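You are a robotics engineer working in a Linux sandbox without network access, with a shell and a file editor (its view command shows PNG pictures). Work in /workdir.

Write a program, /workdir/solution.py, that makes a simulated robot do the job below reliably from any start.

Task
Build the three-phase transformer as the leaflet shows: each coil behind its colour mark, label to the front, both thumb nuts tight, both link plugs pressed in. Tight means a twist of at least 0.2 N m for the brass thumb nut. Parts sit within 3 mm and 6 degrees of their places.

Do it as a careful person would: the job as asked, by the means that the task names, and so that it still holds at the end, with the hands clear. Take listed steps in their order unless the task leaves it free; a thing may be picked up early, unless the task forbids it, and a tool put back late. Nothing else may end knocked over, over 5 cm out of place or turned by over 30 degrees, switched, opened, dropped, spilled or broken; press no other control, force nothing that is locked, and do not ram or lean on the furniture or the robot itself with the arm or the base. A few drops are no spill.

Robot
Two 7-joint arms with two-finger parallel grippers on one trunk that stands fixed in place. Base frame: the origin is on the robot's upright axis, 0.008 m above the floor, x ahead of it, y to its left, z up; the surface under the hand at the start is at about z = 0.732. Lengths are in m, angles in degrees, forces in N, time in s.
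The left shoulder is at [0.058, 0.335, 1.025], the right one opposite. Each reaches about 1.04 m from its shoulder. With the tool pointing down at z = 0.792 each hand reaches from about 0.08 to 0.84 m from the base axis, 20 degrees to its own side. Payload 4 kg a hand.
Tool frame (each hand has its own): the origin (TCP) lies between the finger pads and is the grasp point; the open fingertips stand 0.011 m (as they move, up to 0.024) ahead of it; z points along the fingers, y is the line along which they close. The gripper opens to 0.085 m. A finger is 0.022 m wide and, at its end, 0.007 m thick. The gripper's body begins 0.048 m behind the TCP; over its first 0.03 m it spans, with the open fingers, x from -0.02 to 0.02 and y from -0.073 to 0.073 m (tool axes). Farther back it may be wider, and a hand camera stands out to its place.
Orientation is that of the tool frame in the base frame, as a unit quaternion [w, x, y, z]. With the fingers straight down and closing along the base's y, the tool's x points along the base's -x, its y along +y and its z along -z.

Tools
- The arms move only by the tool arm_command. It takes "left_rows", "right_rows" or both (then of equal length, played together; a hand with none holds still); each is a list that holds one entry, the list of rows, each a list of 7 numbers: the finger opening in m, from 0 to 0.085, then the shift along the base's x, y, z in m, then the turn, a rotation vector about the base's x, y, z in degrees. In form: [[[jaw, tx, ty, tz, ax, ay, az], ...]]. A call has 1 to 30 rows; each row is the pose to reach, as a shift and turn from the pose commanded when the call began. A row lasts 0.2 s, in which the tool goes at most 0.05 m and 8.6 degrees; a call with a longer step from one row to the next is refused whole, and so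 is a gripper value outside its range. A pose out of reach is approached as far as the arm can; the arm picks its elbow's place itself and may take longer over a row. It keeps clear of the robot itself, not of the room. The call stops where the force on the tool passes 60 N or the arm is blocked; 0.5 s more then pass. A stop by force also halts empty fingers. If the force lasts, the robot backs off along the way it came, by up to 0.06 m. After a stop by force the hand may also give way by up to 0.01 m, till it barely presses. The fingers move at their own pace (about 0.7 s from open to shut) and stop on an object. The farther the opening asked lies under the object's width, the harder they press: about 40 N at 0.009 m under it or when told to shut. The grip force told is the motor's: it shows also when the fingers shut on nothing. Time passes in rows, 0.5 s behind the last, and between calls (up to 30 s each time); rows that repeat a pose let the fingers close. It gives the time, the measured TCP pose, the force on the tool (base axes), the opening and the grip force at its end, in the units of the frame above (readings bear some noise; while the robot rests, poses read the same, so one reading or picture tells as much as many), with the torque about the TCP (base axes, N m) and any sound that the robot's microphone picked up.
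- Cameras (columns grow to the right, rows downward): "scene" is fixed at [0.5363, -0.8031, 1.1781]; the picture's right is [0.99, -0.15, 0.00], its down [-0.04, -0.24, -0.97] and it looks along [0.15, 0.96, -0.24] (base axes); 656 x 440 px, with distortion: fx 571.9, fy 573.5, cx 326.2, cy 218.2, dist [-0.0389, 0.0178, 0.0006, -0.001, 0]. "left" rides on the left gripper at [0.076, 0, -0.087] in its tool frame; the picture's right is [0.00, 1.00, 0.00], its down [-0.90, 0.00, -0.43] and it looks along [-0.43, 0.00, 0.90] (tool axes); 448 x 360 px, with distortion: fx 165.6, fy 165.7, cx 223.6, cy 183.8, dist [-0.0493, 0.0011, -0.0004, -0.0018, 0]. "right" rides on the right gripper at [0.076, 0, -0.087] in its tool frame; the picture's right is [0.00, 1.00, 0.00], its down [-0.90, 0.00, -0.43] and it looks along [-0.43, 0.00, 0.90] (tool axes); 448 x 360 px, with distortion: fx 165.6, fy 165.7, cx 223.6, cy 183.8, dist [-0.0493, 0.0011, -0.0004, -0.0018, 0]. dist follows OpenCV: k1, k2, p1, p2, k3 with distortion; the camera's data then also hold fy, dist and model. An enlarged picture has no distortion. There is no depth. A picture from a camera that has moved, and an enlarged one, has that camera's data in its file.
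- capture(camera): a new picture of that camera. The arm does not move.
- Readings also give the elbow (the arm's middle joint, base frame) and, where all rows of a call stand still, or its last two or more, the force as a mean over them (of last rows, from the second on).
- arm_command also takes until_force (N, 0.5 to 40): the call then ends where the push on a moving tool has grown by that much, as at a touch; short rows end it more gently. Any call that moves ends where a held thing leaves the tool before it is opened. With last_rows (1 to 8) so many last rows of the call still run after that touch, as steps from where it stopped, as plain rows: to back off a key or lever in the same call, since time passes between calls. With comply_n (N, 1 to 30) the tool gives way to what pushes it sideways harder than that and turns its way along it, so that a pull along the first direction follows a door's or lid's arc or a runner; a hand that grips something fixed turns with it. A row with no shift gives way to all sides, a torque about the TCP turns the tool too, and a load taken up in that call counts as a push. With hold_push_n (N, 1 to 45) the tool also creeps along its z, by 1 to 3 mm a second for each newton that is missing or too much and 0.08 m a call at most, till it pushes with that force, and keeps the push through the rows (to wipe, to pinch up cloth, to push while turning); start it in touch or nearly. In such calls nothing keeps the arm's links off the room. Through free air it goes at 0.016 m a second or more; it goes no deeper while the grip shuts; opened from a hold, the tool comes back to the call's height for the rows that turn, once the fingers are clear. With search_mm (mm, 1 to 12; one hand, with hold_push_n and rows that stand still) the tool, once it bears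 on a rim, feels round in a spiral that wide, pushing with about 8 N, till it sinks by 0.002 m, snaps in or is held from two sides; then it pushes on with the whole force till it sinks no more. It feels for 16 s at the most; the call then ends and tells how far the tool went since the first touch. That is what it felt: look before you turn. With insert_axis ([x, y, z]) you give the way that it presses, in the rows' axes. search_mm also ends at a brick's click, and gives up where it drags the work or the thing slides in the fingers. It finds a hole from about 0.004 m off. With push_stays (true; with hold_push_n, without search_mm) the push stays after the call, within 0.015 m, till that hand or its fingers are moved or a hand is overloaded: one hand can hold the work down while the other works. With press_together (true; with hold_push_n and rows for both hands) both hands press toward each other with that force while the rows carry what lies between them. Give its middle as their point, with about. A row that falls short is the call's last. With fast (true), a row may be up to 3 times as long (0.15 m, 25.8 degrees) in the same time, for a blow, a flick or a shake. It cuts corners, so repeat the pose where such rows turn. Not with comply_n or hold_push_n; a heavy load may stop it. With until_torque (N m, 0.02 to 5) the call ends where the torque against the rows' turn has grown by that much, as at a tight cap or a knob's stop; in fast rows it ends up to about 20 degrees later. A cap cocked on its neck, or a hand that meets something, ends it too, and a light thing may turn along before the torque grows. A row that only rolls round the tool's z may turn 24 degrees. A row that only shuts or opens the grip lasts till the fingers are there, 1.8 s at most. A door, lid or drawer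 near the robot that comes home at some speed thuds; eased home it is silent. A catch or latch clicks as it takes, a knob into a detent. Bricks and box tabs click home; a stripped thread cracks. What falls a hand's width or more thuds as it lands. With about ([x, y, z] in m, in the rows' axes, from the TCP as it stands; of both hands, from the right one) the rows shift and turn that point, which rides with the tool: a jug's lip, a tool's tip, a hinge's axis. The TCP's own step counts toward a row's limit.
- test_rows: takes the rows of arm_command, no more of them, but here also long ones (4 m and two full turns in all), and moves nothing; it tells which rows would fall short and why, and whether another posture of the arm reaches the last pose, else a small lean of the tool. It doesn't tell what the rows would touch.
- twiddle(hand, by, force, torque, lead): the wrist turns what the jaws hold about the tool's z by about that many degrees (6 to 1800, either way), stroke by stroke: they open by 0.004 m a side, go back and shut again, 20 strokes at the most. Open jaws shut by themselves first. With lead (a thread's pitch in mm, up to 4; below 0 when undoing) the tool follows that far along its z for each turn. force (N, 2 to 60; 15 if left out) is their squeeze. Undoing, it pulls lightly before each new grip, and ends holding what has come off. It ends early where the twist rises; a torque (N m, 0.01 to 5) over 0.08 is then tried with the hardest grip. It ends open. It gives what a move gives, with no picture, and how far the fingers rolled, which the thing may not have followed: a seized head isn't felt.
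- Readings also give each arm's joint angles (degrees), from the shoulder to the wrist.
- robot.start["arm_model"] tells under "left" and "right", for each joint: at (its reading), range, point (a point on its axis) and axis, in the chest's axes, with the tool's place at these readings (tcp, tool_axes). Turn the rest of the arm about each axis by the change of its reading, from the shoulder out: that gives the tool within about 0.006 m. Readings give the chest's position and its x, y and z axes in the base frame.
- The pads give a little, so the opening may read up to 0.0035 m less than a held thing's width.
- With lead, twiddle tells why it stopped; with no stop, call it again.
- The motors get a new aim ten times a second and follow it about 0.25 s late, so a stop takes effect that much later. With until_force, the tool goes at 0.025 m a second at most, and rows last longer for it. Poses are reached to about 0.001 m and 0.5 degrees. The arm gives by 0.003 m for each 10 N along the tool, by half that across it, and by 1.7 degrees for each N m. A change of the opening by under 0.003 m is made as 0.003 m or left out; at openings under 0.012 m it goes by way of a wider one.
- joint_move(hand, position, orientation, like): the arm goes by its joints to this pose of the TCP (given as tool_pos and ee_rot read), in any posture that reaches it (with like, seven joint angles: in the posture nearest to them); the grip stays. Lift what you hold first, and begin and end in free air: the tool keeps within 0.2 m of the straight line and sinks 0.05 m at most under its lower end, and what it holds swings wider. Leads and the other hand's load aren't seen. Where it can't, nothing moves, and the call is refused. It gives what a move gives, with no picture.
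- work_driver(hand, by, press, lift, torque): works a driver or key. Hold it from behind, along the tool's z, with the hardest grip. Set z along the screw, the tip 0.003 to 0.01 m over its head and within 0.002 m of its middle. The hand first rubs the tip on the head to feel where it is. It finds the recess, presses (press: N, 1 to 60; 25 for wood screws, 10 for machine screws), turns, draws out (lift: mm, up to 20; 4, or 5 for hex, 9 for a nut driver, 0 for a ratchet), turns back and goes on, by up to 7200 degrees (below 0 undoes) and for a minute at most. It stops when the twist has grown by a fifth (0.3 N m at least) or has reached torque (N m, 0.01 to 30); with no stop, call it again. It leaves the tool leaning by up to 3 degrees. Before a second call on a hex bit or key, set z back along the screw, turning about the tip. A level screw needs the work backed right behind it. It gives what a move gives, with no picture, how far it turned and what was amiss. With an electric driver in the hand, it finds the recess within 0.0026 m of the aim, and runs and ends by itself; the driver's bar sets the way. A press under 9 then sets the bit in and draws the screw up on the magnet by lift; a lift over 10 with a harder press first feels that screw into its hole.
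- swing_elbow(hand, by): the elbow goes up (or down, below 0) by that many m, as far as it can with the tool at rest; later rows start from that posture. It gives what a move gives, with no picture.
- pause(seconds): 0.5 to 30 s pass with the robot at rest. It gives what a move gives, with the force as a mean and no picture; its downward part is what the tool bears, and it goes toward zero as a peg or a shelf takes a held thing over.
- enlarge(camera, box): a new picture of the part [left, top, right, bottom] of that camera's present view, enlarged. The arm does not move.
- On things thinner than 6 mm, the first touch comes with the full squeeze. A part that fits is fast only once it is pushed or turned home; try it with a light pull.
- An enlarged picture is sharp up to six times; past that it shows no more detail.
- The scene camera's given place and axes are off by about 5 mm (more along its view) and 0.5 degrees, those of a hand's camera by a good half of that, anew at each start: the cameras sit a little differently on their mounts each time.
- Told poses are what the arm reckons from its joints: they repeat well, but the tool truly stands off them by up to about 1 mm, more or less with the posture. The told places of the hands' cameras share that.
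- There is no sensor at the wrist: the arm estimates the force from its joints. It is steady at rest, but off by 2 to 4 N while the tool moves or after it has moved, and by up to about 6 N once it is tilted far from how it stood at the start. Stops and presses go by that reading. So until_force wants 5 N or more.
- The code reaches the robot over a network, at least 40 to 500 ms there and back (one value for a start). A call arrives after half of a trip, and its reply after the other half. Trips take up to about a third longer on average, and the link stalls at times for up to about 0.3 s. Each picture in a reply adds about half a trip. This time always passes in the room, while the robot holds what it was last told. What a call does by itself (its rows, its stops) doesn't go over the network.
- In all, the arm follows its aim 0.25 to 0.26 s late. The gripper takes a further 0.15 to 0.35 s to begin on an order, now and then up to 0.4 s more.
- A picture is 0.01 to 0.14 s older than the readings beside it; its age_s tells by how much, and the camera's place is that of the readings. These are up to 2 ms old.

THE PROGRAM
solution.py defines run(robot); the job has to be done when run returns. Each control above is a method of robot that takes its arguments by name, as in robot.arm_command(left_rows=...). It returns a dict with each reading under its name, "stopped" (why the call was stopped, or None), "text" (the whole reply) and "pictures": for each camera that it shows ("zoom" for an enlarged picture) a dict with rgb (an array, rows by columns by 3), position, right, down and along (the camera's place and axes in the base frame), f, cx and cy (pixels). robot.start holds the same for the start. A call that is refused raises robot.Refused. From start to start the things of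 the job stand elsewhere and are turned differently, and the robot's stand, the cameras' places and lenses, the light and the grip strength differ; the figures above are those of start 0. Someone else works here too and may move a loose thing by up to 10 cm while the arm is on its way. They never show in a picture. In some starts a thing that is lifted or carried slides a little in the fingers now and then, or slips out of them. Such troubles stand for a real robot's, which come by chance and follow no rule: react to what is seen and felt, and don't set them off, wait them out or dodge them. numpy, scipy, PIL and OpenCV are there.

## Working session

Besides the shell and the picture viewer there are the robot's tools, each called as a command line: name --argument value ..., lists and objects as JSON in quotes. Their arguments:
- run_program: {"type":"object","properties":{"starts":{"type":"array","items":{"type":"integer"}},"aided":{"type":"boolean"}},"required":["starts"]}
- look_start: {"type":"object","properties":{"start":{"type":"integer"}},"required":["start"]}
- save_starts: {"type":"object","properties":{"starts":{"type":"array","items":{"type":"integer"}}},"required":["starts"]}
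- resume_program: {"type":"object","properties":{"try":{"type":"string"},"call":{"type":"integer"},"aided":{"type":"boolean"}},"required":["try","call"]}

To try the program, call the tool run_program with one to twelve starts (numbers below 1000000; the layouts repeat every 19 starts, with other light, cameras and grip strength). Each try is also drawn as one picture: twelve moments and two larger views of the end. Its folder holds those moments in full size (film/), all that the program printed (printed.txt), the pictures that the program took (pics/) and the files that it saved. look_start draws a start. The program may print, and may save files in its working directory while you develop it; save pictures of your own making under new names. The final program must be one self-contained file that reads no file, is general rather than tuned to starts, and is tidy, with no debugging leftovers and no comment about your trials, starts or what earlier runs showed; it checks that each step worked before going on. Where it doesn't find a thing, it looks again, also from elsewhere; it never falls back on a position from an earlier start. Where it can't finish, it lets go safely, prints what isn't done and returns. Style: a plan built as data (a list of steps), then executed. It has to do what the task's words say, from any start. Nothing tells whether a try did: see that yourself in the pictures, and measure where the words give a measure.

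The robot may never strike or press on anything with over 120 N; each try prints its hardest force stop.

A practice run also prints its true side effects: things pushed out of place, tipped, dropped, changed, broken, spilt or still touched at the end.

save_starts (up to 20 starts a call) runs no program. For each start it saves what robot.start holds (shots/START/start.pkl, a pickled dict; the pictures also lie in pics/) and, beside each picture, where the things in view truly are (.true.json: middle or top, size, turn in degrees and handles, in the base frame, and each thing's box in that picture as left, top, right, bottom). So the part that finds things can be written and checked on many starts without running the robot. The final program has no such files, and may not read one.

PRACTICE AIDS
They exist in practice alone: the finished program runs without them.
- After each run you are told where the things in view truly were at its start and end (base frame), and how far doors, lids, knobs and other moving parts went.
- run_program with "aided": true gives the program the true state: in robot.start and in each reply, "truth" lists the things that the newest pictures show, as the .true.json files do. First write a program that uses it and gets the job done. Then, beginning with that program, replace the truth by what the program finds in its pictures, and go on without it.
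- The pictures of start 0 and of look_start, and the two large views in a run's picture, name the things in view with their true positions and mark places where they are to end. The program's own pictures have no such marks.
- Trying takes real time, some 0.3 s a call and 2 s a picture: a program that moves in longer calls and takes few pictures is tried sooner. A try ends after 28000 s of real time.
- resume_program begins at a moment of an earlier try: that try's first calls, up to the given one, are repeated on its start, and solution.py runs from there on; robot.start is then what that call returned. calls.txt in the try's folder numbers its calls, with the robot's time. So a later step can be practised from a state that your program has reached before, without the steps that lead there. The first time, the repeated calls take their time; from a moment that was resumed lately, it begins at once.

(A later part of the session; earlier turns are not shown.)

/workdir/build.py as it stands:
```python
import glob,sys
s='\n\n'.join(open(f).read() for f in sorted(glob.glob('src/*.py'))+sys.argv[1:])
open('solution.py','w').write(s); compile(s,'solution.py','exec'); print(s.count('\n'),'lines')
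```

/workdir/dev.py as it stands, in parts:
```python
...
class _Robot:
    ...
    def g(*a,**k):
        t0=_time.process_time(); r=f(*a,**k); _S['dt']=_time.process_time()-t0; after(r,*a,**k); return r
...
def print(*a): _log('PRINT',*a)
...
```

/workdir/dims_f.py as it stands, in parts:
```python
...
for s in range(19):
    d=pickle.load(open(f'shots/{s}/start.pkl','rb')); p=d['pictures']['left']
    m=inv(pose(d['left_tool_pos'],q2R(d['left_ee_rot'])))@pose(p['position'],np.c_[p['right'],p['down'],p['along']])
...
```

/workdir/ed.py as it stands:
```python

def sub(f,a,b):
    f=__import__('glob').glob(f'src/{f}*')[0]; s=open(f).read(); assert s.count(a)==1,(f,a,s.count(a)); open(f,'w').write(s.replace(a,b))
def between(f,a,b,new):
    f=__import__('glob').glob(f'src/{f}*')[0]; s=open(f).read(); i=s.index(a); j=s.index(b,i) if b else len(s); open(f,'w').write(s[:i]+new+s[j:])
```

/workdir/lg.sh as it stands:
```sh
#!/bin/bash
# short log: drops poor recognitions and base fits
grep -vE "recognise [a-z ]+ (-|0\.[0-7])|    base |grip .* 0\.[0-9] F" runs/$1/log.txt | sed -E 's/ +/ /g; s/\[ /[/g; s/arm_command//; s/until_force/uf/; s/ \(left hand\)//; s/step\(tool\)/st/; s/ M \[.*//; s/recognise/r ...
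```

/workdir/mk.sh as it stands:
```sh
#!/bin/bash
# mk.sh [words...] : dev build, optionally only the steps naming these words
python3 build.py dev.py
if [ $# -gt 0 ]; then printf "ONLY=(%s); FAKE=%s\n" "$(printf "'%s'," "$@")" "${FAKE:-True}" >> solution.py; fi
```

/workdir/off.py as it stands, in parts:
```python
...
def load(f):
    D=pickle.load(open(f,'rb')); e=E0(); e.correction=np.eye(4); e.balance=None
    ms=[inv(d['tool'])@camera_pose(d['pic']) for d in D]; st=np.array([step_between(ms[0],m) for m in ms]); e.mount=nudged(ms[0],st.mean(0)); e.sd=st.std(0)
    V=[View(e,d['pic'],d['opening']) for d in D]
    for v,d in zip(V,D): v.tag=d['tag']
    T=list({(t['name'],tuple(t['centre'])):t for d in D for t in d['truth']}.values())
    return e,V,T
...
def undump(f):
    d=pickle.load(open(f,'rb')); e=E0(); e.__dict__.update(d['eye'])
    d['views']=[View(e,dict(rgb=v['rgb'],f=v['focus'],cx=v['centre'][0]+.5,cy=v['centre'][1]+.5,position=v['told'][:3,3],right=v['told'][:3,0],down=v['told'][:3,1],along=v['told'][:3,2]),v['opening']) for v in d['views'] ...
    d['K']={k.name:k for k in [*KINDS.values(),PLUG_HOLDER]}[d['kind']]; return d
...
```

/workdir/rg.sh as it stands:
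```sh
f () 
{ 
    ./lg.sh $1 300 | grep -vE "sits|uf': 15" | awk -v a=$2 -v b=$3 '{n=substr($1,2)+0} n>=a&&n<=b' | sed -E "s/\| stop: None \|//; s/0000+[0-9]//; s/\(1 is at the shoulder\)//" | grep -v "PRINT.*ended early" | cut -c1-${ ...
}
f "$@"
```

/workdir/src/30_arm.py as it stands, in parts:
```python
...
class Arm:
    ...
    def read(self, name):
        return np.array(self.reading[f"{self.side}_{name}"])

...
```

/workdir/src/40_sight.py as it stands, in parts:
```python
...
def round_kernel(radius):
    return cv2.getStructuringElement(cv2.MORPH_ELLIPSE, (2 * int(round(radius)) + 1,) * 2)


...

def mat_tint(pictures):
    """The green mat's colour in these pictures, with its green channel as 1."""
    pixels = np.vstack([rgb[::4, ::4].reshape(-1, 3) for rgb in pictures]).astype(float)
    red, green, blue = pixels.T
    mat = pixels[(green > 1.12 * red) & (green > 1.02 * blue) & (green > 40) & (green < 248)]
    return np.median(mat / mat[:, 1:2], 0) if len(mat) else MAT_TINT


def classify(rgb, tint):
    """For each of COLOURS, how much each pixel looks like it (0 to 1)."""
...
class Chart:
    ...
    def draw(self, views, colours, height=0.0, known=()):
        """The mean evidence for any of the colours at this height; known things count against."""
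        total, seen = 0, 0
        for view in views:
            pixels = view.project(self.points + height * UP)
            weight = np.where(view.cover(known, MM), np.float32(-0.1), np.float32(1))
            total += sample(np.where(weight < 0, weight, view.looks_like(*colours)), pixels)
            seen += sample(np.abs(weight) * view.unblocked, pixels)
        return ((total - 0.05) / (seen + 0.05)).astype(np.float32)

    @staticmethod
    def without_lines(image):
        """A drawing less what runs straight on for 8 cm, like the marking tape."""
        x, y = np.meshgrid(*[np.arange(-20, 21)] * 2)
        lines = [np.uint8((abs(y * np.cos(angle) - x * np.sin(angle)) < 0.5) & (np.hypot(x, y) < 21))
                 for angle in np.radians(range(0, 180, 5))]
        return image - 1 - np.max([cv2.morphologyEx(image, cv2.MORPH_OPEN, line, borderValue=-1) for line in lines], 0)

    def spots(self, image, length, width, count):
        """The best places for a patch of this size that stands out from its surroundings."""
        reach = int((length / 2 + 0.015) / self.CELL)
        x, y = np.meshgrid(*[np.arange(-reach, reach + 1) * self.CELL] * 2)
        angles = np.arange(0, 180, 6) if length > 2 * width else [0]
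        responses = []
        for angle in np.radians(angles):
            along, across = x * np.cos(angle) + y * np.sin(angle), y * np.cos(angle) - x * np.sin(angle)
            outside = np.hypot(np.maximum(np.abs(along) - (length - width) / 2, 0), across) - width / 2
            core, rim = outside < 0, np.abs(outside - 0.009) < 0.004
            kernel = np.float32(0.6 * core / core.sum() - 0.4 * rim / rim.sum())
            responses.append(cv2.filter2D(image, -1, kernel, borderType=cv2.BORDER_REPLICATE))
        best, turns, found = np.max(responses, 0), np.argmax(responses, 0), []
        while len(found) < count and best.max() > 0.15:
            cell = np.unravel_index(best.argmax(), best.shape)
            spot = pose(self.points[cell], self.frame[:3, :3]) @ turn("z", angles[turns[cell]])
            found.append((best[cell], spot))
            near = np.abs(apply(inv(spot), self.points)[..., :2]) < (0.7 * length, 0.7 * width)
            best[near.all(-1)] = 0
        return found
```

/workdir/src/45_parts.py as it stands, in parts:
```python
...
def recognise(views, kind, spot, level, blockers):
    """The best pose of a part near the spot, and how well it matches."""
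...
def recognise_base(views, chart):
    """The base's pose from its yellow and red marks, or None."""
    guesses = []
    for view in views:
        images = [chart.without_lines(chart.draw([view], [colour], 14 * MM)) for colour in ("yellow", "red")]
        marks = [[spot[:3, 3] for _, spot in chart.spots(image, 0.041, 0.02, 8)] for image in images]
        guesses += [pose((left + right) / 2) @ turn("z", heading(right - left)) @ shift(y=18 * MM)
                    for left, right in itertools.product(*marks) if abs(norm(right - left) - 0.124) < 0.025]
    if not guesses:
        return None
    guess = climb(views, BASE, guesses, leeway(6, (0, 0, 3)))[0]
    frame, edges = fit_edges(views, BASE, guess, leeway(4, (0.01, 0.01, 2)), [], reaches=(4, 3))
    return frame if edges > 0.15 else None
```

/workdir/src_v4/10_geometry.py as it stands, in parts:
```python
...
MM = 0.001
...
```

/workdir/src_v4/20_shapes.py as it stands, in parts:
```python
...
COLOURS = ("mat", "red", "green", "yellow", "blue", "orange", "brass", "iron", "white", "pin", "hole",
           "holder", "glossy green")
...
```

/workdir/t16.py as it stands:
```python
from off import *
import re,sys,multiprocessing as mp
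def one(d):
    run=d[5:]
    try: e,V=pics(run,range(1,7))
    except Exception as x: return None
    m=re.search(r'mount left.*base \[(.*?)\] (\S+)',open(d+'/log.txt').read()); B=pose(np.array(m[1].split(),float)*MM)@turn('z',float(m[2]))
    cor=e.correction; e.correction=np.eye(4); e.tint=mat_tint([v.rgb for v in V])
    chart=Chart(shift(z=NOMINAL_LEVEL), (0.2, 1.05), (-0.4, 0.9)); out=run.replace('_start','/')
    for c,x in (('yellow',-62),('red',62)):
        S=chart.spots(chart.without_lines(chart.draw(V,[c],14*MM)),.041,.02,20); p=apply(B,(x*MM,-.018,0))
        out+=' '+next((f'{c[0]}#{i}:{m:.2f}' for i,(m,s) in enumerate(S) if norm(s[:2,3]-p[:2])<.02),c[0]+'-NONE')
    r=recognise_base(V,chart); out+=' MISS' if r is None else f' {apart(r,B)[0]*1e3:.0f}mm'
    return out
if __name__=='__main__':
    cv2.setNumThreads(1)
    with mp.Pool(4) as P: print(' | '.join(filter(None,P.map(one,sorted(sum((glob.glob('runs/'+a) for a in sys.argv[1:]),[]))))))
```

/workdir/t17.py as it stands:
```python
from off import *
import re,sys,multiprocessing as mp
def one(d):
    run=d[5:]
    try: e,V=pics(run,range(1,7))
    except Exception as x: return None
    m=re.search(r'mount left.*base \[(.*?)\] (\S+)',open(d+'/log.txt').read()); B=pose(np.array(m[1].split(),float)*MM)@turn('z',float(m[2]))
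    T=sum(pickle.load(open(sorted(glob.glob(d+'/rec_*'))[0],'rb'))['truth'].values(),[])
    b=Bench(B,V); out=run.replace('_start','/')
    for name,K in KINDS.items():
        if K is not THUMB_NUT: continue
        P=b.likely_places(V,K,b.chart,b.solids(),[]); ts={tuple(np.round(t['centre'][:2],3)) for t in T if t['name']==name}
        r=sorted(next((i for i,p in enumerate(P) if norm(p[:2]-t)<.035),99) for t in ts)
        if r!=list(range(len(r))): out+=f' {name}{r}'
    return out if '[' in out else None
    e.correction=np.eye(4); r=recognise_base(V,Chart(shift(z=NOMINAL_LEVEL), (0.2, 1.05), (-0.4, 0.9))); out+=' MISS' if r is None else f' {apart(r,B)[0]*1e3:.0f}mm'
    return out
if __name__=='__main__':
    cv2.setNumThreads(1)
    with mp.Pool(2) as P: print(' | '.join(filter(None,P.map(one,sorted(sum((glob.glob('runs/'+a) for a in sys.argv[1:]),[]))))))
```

View /workdir/tmp/a.png

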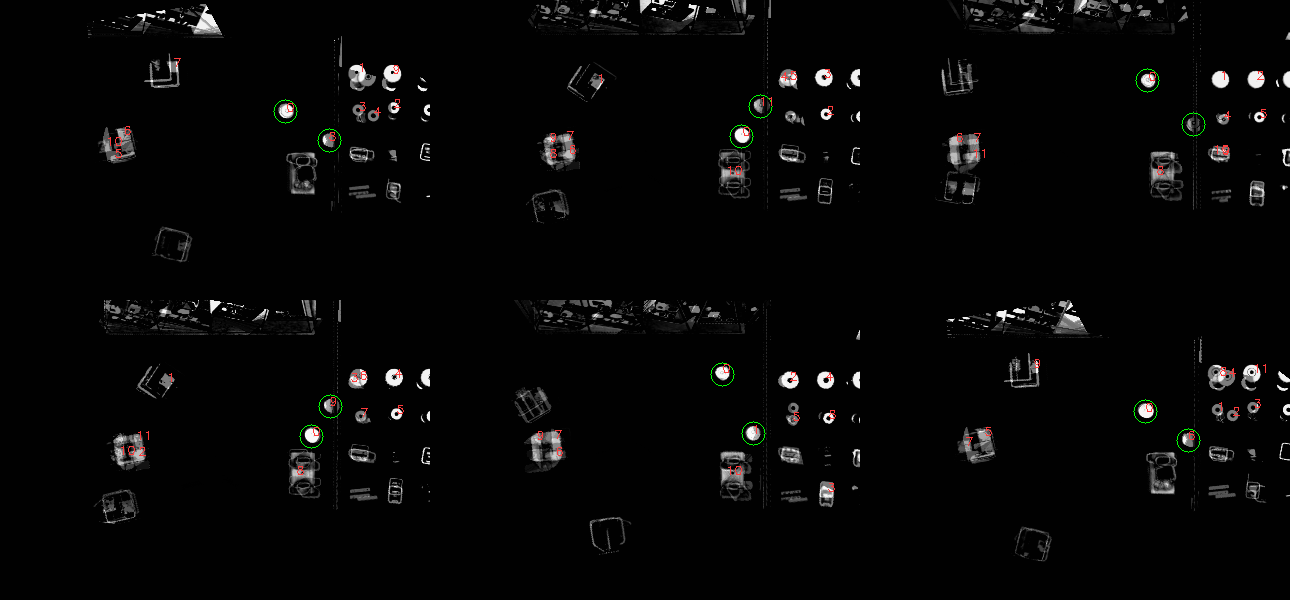

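```bash
cd /workdir && python3 - <<'EOF'
from ed import *
between('40','    @staticmethod\n    def without_lines','    def spots(','''    def without_lines(self, image):
        """A drawing with small holes filled, less what is as thin as the marking tape."""
        filled = cv2.morphologyEx(image, cv2.MORPH_CLOSE, round_kernel(4 * MM / self.CELL))
        return cv2.morphologyEx(filled, cv2.MORPH_OPEN, round_kernel(8 * MM / self.CELL))

''')
s=open('t16.py').read()
s=s.replace("S=chart.spots(chart.without_lines(chart.draw(V,[c],14*MM)),.041,.02,20);","S=sorted(sum((chart.spots(chart.without_lines(chart.draw([v],[c],14*MM)),.041,.02,8) for v in V),[]),key=lambda s:-s[0]);").replace("f'{c[0]}#{i}:{m:.2f}'","f'{m:.2f}'")
open('t16.py','w').write(s)
EOF
python3 t17.py '043_*' '034_*' '024_*' '019_*'; python3 t16.py '043_*' '034_*' '024_*' '019_*'
```

```text
019/0 brass thumb nut[0, 6] | 024/207 brass thumb nut[0, 2] | 024/209 brass thumb nut[0, 4] | 043/409 brass thumb nut[0, 4] | 043/416 brass thumb nut[0, 2]
019/0 0.91 0.17 6mm | 019/10 0.94 0.74 5mm | 019/12 0.91 0.79 3mm | 019/14 0.91 0.67 6mm | 019/15 0.90 0.61 1mm | 019/17 0.94 0.81 6mm | 019/3 0.94 0.48 5mm | 019/5 0.92 0.80 4mm | 019/7 0.92 0.75 3mm | 019/8 0.92 0.75 4mm | 024/201 0.93 0.25 4mm | 024/202 0.90 0.80 3mm | 024/203 0.92 0.18 5mm | 024/204 0.91 0.41 4mm | 024/205 0.90 0.72 4mm | 024/206 0.92 0.78 8mm | 024/207 0.93 0.79 5mm | 024/208 0.93 0.60 5mm | 024/209 0.90 0.72 3mm | 024/210 0.93 0.56 1mm | 024/211 0.93 0.60 3mm | 024/213 0.92 0.65 4mm | 034/304 0.92 0.55 4mm | 034/305 0.94 0.71 3mm | 034/306 0.93 0.18 4mm | 034/308 0.92 0.78 3mm | 034/309 0.92 0.77 3mm | 034/311 0.94 0.63 5mm | 034/314 0.94 0.88 3mm | 034/315 0.92 0.44 2mm | 034/318 0.90 0.78 1mm | 034/319 0.91 0.25 4mm | 034/321 0.92 0.41 7mm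 | 034/322 0.93 0.19 2mm | 043/399 0.91 0.63 6mm | 043/401 0.93 0.64 3mm | 043/403 0.93 0.37 4mm | 043/404 0.93 0.71 5mm | 043/406 0.93 0.44 5mm | 043/409 0.94 0.72 3mm | 043/410 0.92 0.54 2mm | 043/411 0.92 0.84 3mm | 043/413 0.92 0.77 1mm | 043/414 0.91 0.46 5mm | 043/416 0.93 0.74 9mm | 043/417 0.92 0.69 4mm
```

```bash
cd /workdir && python3 - <<'EOF'
from ed import *
sub('45','''        images = [chart.without_lines(chart.draw([view], [colour], 14 * MM)) for colour in ("yellow", "red")]
        marks = [[spot[:3, 3] for _, spot in chart.spots(image, 0.041, 0.02, 8)] for image in images]
''','''        marks = [[spot[:3, 3] for _, spot in chart.spots(chart.draw([view], [colour], 14 * MM), 0.041, 0.02, 8)]
                 for colour in ("yellow", "red")]
''')
s=open('t16.py').read()
s=s.replace("chart.without_lines(chart.draw([v],[c],14*MM))","chart.draw([v],[c],14*MM)")
open('t16.py','w').write(s)
EOF
python3 t16.py '043_*' '034_*' '024_*' '019_*'; cat > t19.py <<'EOF'
from off import *
d=undump('runs/043_start403/rec_0335_195.pkl'); print(recognise(d['views'],d['K'],d['spot'],d['level'],d['blockers'])[1])
EOF
python3 t19.py; ./rg.sh 043_start403 1225 1245 150
```

```text
019/0 0.93 0.66 6mm | 019/10 0.94 0.61 5mm | 019/12 0.90 0.72 3mm | 019/14 0.92 0.69 6mm | 019/15 0.87 0.62 1mm | 019/17 0.94 0.66 6mm | 019/3 0.94 0.66 5mm | 019/5 0.91 0.66 4mm | 019/7 0.94 0.68 3mm | 019/8 0.92 0.62 4mm | 024/201 0.92 0.64 4mm | 024/202 0.90 0.71 3mm | 024/203 0.93 0.60 5mm | 024/204 0.89 0.54 4mm | 024/205 0.89 0.68 3mm | 024/206 0.91 0.72 7mm | 024/207 0.93 0.65 5mm | 024/208 0.93 0.67 5mm | 024/209 0.93 0.73 3mm | 024/210 0.93 0.66 1mm | 024/211 0.93 0.68 3mm | 024/213 0.93 0.67 4mm | 034/304 0.93 0.57 4mm | 034/305 0.94 0.67 3mm | 034/306 0.92 0.62 4mm | 034/308 0.93 0.73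 3mm | 034/309 0.92 0.67 3mm | 034/311 0.94 0.64 5mm | 034/314 0.94 0.69 3mm | 034/315 0.93 0.62 2mm | 034/318 0.92 0.66 1mm | 034/319 0.90 0.60 4mm | 034/321 0.93 0.60 7mm | 034/322 0.94 0.62 2mm | 043/399 0.93 0.56 6mm | 043/401 0.93 0.67 3mm | 043/403 0.93 0.64 4mm | 043/404 0.93 0.69 5mm | 043/406 0.94 0.64 5mm | 043/409 0.94 0.59 3mm | 043/410 0.93 0.65 2mm | 043/411 0.87 0.70 2mm | 043/413 0.88 0.59 1mm | 043/414 0.89 0.63 5mm | 043/416 0.94 0.61 9mm | 043/417 0.93 0.67 4mm
1.7170451470334145
[1227 p402 t3553] rec nut 0.82 col 0.58 err [-62. -101.8 -108.8] dyaw -48 tilt 90/0
[1227 p402 t3553] rec nut 0.97 col 0.69 err [-29.7 -43.6 -106.1] dyaw 44 tilt 90/0
[1227 p402 t3553] rec nut 1.30 col 0.95 err [-36.1 -38.2 -105.2] dyaw -48 tilt 90/0
[1227 p402 t3553] rec nut 0.93 col 0.42 err [-66.6 -35. -102.7] dyaw -47 tilt 90/0
[1233 p404 t3580] fol nut 1.11 col 0.76 st [-0.1 -0.4 -0.1 0. 0. 0.1] err [-36.1 -37.6 -106. ] dyaw -48 tilt 90/0
[1233 p404 t3580] inspect nut 1.11 err [-36.1 -37.6 -106. ] dyaw -48 tilt 90/0
[1233 p404 t3580] leg left last tips [-0. 3.2 8.1] w 0.026 | pick lean 38 roll 8 tipped 0 | put lean 53 roll -125 5.8s
[1236 p404 t3600] joint_move {'hand': 'left', 'position': [0.542655798975982, 0.42038760705679584, 1.0747], 'orientation': [np.float64(-0.033353058785
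[1237 p404 t3602] UNTWIST left [-15.5 16.3 -5.9 87.5 1.4 76.4 -0.5]
[1240 p405 t3606] fol nut 1.25 col 0.81 st [0.3 -1.9 0.5 0. -0.6 -0. ] err [-35.8 -35.6 -106.1] dyaw -48 tilt 89/0
[1243 p405 t3613] DISOWN nut err [-35.8 -35.6 -106.1] dyaw -48 tilt 89/0
[1243 p405 t3613] PRINT Could not put the right nut on its stud: the fingers missed the thumb nut
```

save_starts --starts '[500,501,502,503,504,505,506,507,508,509,510,511,512,513,514,515,516,517,518,519]'

```text
shots/500: start.pkl, pics/000_scene.true.json, pics/000_right.true.json, pics/000_left.true.json
shots/501: start.pkl, pics/000_scene.true.json, pics/000_right.true.json, pics/000_left.true.json
shots/502: start.pkl, pics/000_scene.true.json, pics/000_right.true.json, pics/000_left.true.json
shots/503: start.pkl, pics/000_scene.true.json, pics/000_right.true.json, pics/000_left.true.json
shots/504: start.pkl, pics/000_scene.true.json, pics/000_right.true.json, pics/000_left.true.json
shots/505: start.pkl, pics/000_scene.true.json, pics/000_right.true.json, pics/000_left.true.json
shots/506: start.pkl, pics/000_scene.true.json, pics/000_right.true.json, pics/000_left.true.json
shots/507: start.pkl, pics/000_scene.true.json, pics/000_right.true.json, pics/000_left.true.json
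shots/508: start.pkl, pics/000_scene.true.json, pics/000_right.true.json, pics/000_left.true.json
shots/509: start.pkl, pics/000_scene.true.json, pics/000_right.true.json, pics/000_left.true.json
shots/510: start.pkl, pics/000_scene.true.json, pics/000_right.true.json, pics/000_left.true.json
shots/511: start.pkl, pics/000_scene.true.json, pics/000_right.true.json, pics/000_left.true.json
shots/512: start.pkl, pics/000_scene.true.json, pics/000_right.true.json, pics/000_left.true.json
shots/513: start.pkl, pics/000_scene.true.json, pics/000_right.true.json, pics/000_left.true.json
shots/514: start.pkl, pics/000_scene.true.json, pics/000_right.true.json, pics/000_left.true.json
shots/515: start.pkl, pics/000_scene.true.json, pics/000_right.true.json, pics/000_left.true.json
shots/516: start.pkl, pics/000_scene.true.json, pics/000_right.true.json, pics/000_left.true.json
shots/517: start.pkl, pics/000_scene.true.json, pics/000_right.true.json, pics/000_left.true.json
shots/518: start.pkl, pics/000_scene.true.json, pics/000_right.true.json, pics/000_left.true.json
shots/519: start.pkl, pics/000_scene.true.json, pics/000_right.true.json, pics/000_left.true.json
```

save_starts --starts '[520,521,522,523,524,525,526,527,528,529,530,531,532,533,534,535,536,537,538,539]'

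```text
shots/520: start.pkl, pics/000_scene.true.json, pics/000_right.true.json, pics/000_left.true.json
shots/521: start.pkl, pics/000_scene.true.json, pics/000_right.true.json, pics/000_left.true.json
shots/522: start.pkl, pics/000_scene.true.json, pics/000_right.true.json, pics/000_left.true.json
shots/523: start.pkl, pics/000_scene.true.json, pics/000_right.true.json, pics/000_left.true.json
shots/524: start.pkl, pics/000_scene.true.json, pics/000_right.true.json, pics/000_left.true.json
shots/525: start.pkl, pics/000_scene.true.json, pics/000_right.true.json, pics/000_left.true.json
shots/526: start.pkl, pics/000_scene.true.json, pics/000_right.true.json, pics/000_left.true.json
shots/527: start.pkl, pics/000_scene.true.json, pics/000_right.true.json, pics/000_left.true.json
shots/528: start.pkl, pics/000_scene.true.json, pics/000_right.true.json, pics/000_left.true.json
shots/529: start.pkl, pics/000_scene.true.json, pics/000_right.true.json, pics/000_left.true.json
shots/530: start.pkl, pics/000_scene.true.json, pics/000_right.true.json, pics/000_left.true.json
shots/531: start.pkl, pics/000_scene.true.json, pics/000_right.true.json, pics/000_left.true.json
shots/532: start.pkl, pics/000_scene.true.json, pics/000_right.true.json, pics/000_left.true.json
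shots/533: start.pkl, pics/000_scene.true.json, pics/000_right.true.json, pics/000_left.true.json
shots/534: start.pkl, pics/000_scene.true.json, pics/000_right.true.json, pics/000_left.true.json
shots/535: start.pkl, pics/000_scene.true.json, pics/000_right.true.json, pics/000_left.true.json
shots/536: start.pkl, pics/000_scene.true.json, pics/000_right.true.json, pics/000_left.true.json
shots/537: start.pkl, pics/000_scene.true.json, pics/000_right.true.json, pics/000_left.true.json
shots/538: start.pkl, pics/000_scene.true.json, pics/000_right.true.json, pics/000_left.true.json
shots/539: start.pkl, pics/000_scene.true.json, pics/000_right.true.json, pics/000_left.true.json
```

save_starts --starts '[540,541,542,543,544,545,546,547,548,549,550,551,552,553,554,555,556,557,558,559]'

```text
shots/540: start.pkl, pics/000_scene.true.json, pics/000_right.true.json, pics/000_left.true.json
shots/541: start.pkl, pics/000_scene.true.json, pics/000_right.true.json, pics/000_left.true.json
shots/542: start.pkl, pics/000_scene.true.json, pics/000_right.true.json, pics/000_left.true.json
shots/543: start.pkl, pics/000_scene.true.json, pics/000_right.true.json, pics/000_left.true.json
shots/544: start.pkl, pics/000_scene.true.json, pics/000_right.true.json, pics/000_left.true.json
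shots/545: start.pkl, pics/000_scene.true.json, pics/000_right.true.json, pics/000_left.true.json
shots/546: start.pkl, pics/000_scene.true.json, pics/000_right.true.json, pics/000_left.true.json
shots/547: start.pkl, pics/000_scene.true.json, pics/000_right.true.json, pics/000_left.true.json
shots/548: start.pkl, pics/000_scene.true.json, pics/000_right.true.json, pics/000_left.true.json
shots/549: start.pkl, pics/000_scene.true.json, pics/000_right.true.json, pics/000_left.true.json
shots/550: start.pkl, pics/000_scene.true.json, pics/000_right.true.json, pics/000_left.true.json
shots/551: start.pkl, pics/000_scene.true.json, pics/000_right.true.json, pics/000_left.true.json
shots/552: start.pkl, pics/000_scene.true.json, pics/000_right.true.json, pics/000_left.true.json
shots/553: start.pkl, pics/000_scene.true.json, pics/000_right.true.json, pics/000_left.true.json
shots/554: start.pkl, pics/000_scene.true.json, pics/000_right.true.json, pics/000_left.true.json
shots/555: start.pkl, pics/000_scene.true.json, pics/000_right.true.json, pics/000_left.true.json
shots/556: start.pkl, pics/000_scene.true.json, pics/000_right.true.json, pics/000_left.true.json
shots/557: start.pkl, pics/000_scene.true.json, pics/000_right.true.json, pics/000_left.true.json
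shots/558: start.pkl, pics/000_scene.true.json, pics/000_right.true.json, pics/000_left.true.json
shots/559: start.pkl, pics/000_scene.true.json, pics/000_right.true.json, pics/000_left.true.json
```

save_starts --starts '[560,561,562,563,564,565,566,567,568,569,570,571,572,573,574,575,576,577,578,579]'

```text
shots/560: start.pkl, pics/000_scene.true.json, pics/000_right.true.json, pics/000_left.true.json
shots/561: start.pkl, pics/000_scene.true.json, pics/000_right.true.json, pics/000_left.true.json
shots/562: start.pkl, pics/000_scene.true.json, pics/000_right.true.json, pics/000_left.true.json
shots/563: start.pkl, pics/000_scene.true.json, pics/000_right.true.json, pics/000_left.true.json
shots/564: start.pkl, pics/000_scene.true.json, pics/000_right.true.json, pics/000_left.true.json
shots/565: start.pkl, pics/000_scene.true.json, pics/000_right.true.json, pics/000_left.true.json
shots/566: start.pkl, pics/000_scene.true.json, pics/000_right.true.json, pics/000_left.true.json
shots/567: start.pkl, pics/000_scene.true.json, pics/000_right.true.json, pics/000_left.true.json
shots/568: start.pkl, pics/000_scene.true.json, pics/000_right.true.json, pics/000_left.true.json
shots/569: start.pkl, pics/000_scene.true.json, pics/000_right.true.json, pics/000_left.true.json
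shots/570: start.pkl, pics/000_scene.true.json, pics/000_right.true.json, pics/000_left.true.json
shots/571: start.pkl, pics/000_scene.true.json, pics/000_right.true.json, pics/000_left.true.json
shots/572: start.pkl, pics/000_scene.true.json, pics/000_right.true.json, pics/000_left.true.json
shots/573: start.pkl, pics/000_scene.true.json, pics/000_right.true.json, pics/000_left.true.json
shots/574: start.pkl, pics/000_scene.true.json, pics/000_right.true.json, pics/000_left.true.json
shots/575: start.pkl, pics/000_scene.true.json, pics/000_right.true.json, pics/000_left.true.json
shots/576: start.pkl, pics/000_scene.true.json, pics/000_right.true.json, pics/000_left.true.json
shots/577: start.pkl, pics/000_scene.true.json, pics/000_right.true.json, pics/000_left.true.json
shots/578: start.pkl, pics/000_scene.true.json, pics/000_right.true.json, pics/000_left.true.json
shots/579: start.pkl, pics/000_scene.true.json, pics/000_right.true.json, pics/000_left.true.json
```

save_starts --starts '[580,581,582,583,584,585,586,587,588,589,590,591,592,593,594,595,596,597,598,599]'

```text
shots/580: start.pkl, pics/000_scene.true.json, pics/000_right.true.json, pics/000_left.true.json
shots/581: start.pkl, pics/000_scene.true.json, pics/000_right.true.json, pics/000_left.true.json
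shots/582: start.pkl, pics/000_scene.true.json, pics/000_right.true.json, pics/000_left.true.json
shots/583: start.pkl, pics/000_scene.true.json, pics/000_right.true.json, pics/000_left.true.json
shots/584: start.pkl, pics/000_scene.true.json, pics/000_right.true.json, pics/000_left.true.json
shots/585: start.pkl, pics/000_scene.true.json, pics/000_right.true.json, pics/000_left.true.json
shots/586: start.pkl, pics/000_scene.true.json, pics/000_right.true.json, pics/000_left.true.json
shots/587: start.pkl, pics/000_scene.true.json, pics/000_right.true.json, pics/000_left.true.json
shots/588: start.pkl, pics/000_scene.true.json, pics/000_right.true.json, pics/000_left.true.json
shots/589: start.pkl, pics/000_scene.true.json, pics/000_right.true.json, pics/000_left.true.json
shots/590: start.pkl, pics/000_scene.true.json, pics/000_right.true.json, pics/000_left.true.json
shots/591: start.pkl, pics/000_scene.true.json, pics/000_right.true.json, pics/000_left.true.json
shots/592: start.pkl, pics/000_scene.true.json, pics/000_right.true.json, pics/000_left.true.json
shots/593: start.pkl, pics/000_scene.true.json, pics/000_right.true.json, pics/000_left.true.json
shots/594: start.pkl, pics/000_scene.true.json, pics/000_right.true.json, pics/000_left.true.json
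shots/595: start.pkl, pics/000_scene.true.json, pics/000_right.true.json, pics/000_left.true.json
shots/596: start.pkl, pics/000_scene.true.json, pics/000_right.true.json, pics/000_left.true.json
shots/597: start.pkl, pics/000_scene.true.json, pics/000_right.true.json, pics/000_left.true.json
shots/598: start.pkl, pics/000_scene.true.json, pics/000_right.true.json, pics/000_left.true.json
shots/599: start.pkl, pics/000_scene.true.json, pics/000_right.true.json, pics/000_left.true.json
```

save_starts --starts '[600,601,602,603,604,605,606,607,608,609,610,611,612,613,614,615,616,617,403,410]'

```text
shots/600: start.pkl, pics/000_scene.true.json, pics/000_right.true.json, pics/000_left.true.json
shots/601: start.pkl, pics/000_scene.true.json, pics/000_right.true.json, pics/000_left.true.json
shots/602: start.pkl, pics/000_scene.true.json, pics/000_right.true.json, pics/000_left.true.json
shots/603: start.pkl, pics/000_scene.true.json, pics/000_right.true.json, pics/000_left.true.json
shots/604: start.pkl, pics/000_scene.true.json, pics/000_right.true.json, pics/000_left.true.json
shots/605: start.pkl, pics/000_scene.true.json, pics/000_right.true.json, pics/000_left.true.json
shots/606: start.pkl, pics/000_scene.true.json, pics/000_right.true.json, pics/000_left.true.json
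shots/607: start.pkl, pics/000_scene.true.json, pics/000_right.true.json, pics/000_left.true.json
shots/608: start.pkl, pics/000_scene.true.json, pics/000_right.true.json, pics/000_left.true.json
shots/609: start.pkl, pics/000_scene.true.json, pics/000_right.true.json, pics/000_left.true.json
shots/610: start.pkl, pics/000_scene.true.json, pics/000_right.true.json, pics/000_left.true.json
shots/611: start.pkl, pics/000_scene.true.json, pics/000_right.true.json, pics/000_left.true.json
shots/612: start.pkl, pics/000_scene.true.json, pics/000_right.true.json, pics/000_left.true.json
shots/613: start.pkl, pics/000_scene.true.json, pics/000_right.true.json, pics/000_left.true.json
shots/614: start.pkl, pics/000_scene.true.json, pics/000_right.true.json, pics/000_left.true.json
shots/615: start.pkl, pics/000_scene.true.json, pics/000_right.true.json, pics/000_left.true.json
shots/616: start.pkl, pics/000_scene.true.json, pics/000_right.true.json, pics/000_left.true.json
shots/617: start.pkl, pics/000_scene.true.json, pics/000_right.true.json, pics/000_left.true.json
shots/403: start.pkl, pics/000_scene.true.json, pics/000_right.true.json, pics/000_left.true.json
shots/410: start.pkl, pics/000_scene.true.json, pics/000_right.true.json, pics/000_left.true.json
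```

```bash
cd /workdir && cat > t20.py <<'EOF'
from off import *
R={}
for s in [*range(500,618),403,410]:
    try: st=pickle.load(open(f'shots/{s}/start.pkl','rb'))
    except Exception: continue
    rgb=st['pictures']['left']['rgb']; t=mat_tint([rgb]); c=classify(rgb,t)[COLOURS.index('mat')]>.9
    c=cv2.erode(np.uint8(c),np.ones((7,7)))>0; g=rgb[...,1].astype(np.float32)
    noise=np.std((g-cv2.GaussianBlur(g,(0,0),1.5))[c]); hsv=cv2.cvtColor(rgb,cv2.COLOR_RGB2HSV)
    gr=lambda s_:np.percentile(np.hypot(cv2.Sobel(cv2.GaussianBlur(g,(0,0),s_),-1,1,0),cv2.Sobel(cv2.GaussianBlur(g,(0,0),s_),-1,0,1)),99)
    sc=st['pictures']['scene']['rgb']
    R[s]=dict(hi=np.percentile(g[c],97),lo=np.percentile(g[c],10),med=np.median(g[c]),r=t[0],b=t[2],rb=t[0]/t[2],noise=noise/np.median(g[c])*100,sharp=gr(.3)/gr(2),range=np.percentile(g[c],97)/np.percentile(g[c],10))
for k in R[500]:
    o=sorted(R,key=lambda s:R[s][k]); f=lambda s:f'{s}:{R[s][k]:.3g}'
    print(k,*map(f,o[:4]),'... med',f(o[len(o)//2]),'...',*map(f,o[-4:]),'|',f(403),f(410))
EOF
python3 t20.py
```

```text
hi 547:145 539:157 533:162 508:164 ... med 560:192 ... 603:250 511:253 403:254 509:255 | 403:254 410:165
lo 574:109 547:114 410:116 520:117 ... med 593:139 ... 514:176 511:186 603:187 509:202 | 403:156 410:116
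med 547:127 410:134 600:135 574:136 ... med 597:160 ... 563:201 603:218 511:225 509:229 | 403:197 410:134
r 579:0.654 570:0.66 410:0.662 533:0.669 ... med 586:0.718 ... 599:0.777 549:0.78 571:0.782 600:0.805 | 403:0.702 410:0.662
b 524:0.744 544:0.75 534:0.752 548:0.754 ... med 522:0.808 ... 565:0.874 526:0.875 530:0.877 589:0.906 | 403:0.864 410:0.872
rb 589:0.756 410:0.759 579:0.769 530:0.783 ... med 597:0.887 ... 571:1.02 599:1.02 549:1.03 600:1.05 | 403:0.812 410:0.759
noise 503:0.478 514:0.509 593:0.517 582:0.527 ... med 534:0.895 ... 579:1.55 600:1.56 614:1.57 577:1.59 | 403:0.93 410:0.65
sharp 609:1.72 613:1.79 614:1.79 500:1.79 ... med 410:2.11 ... 617:2.54 512:2.56 605:2.58 582:2.61 | 403:2.24 410:2.11
range 575:1.21 569:1.23 580:1.23 554:1.24 ... med 564:1.36 ... 516:1.62 403:1.63 565:1.71 558:1.72 | 403:1.63 410:1.42
```

```bash
cd /workdir && ./mk.sh && python3 -c "import ast;ast.parse(open('solution.py').read())"
```

```text
2185 lines
```

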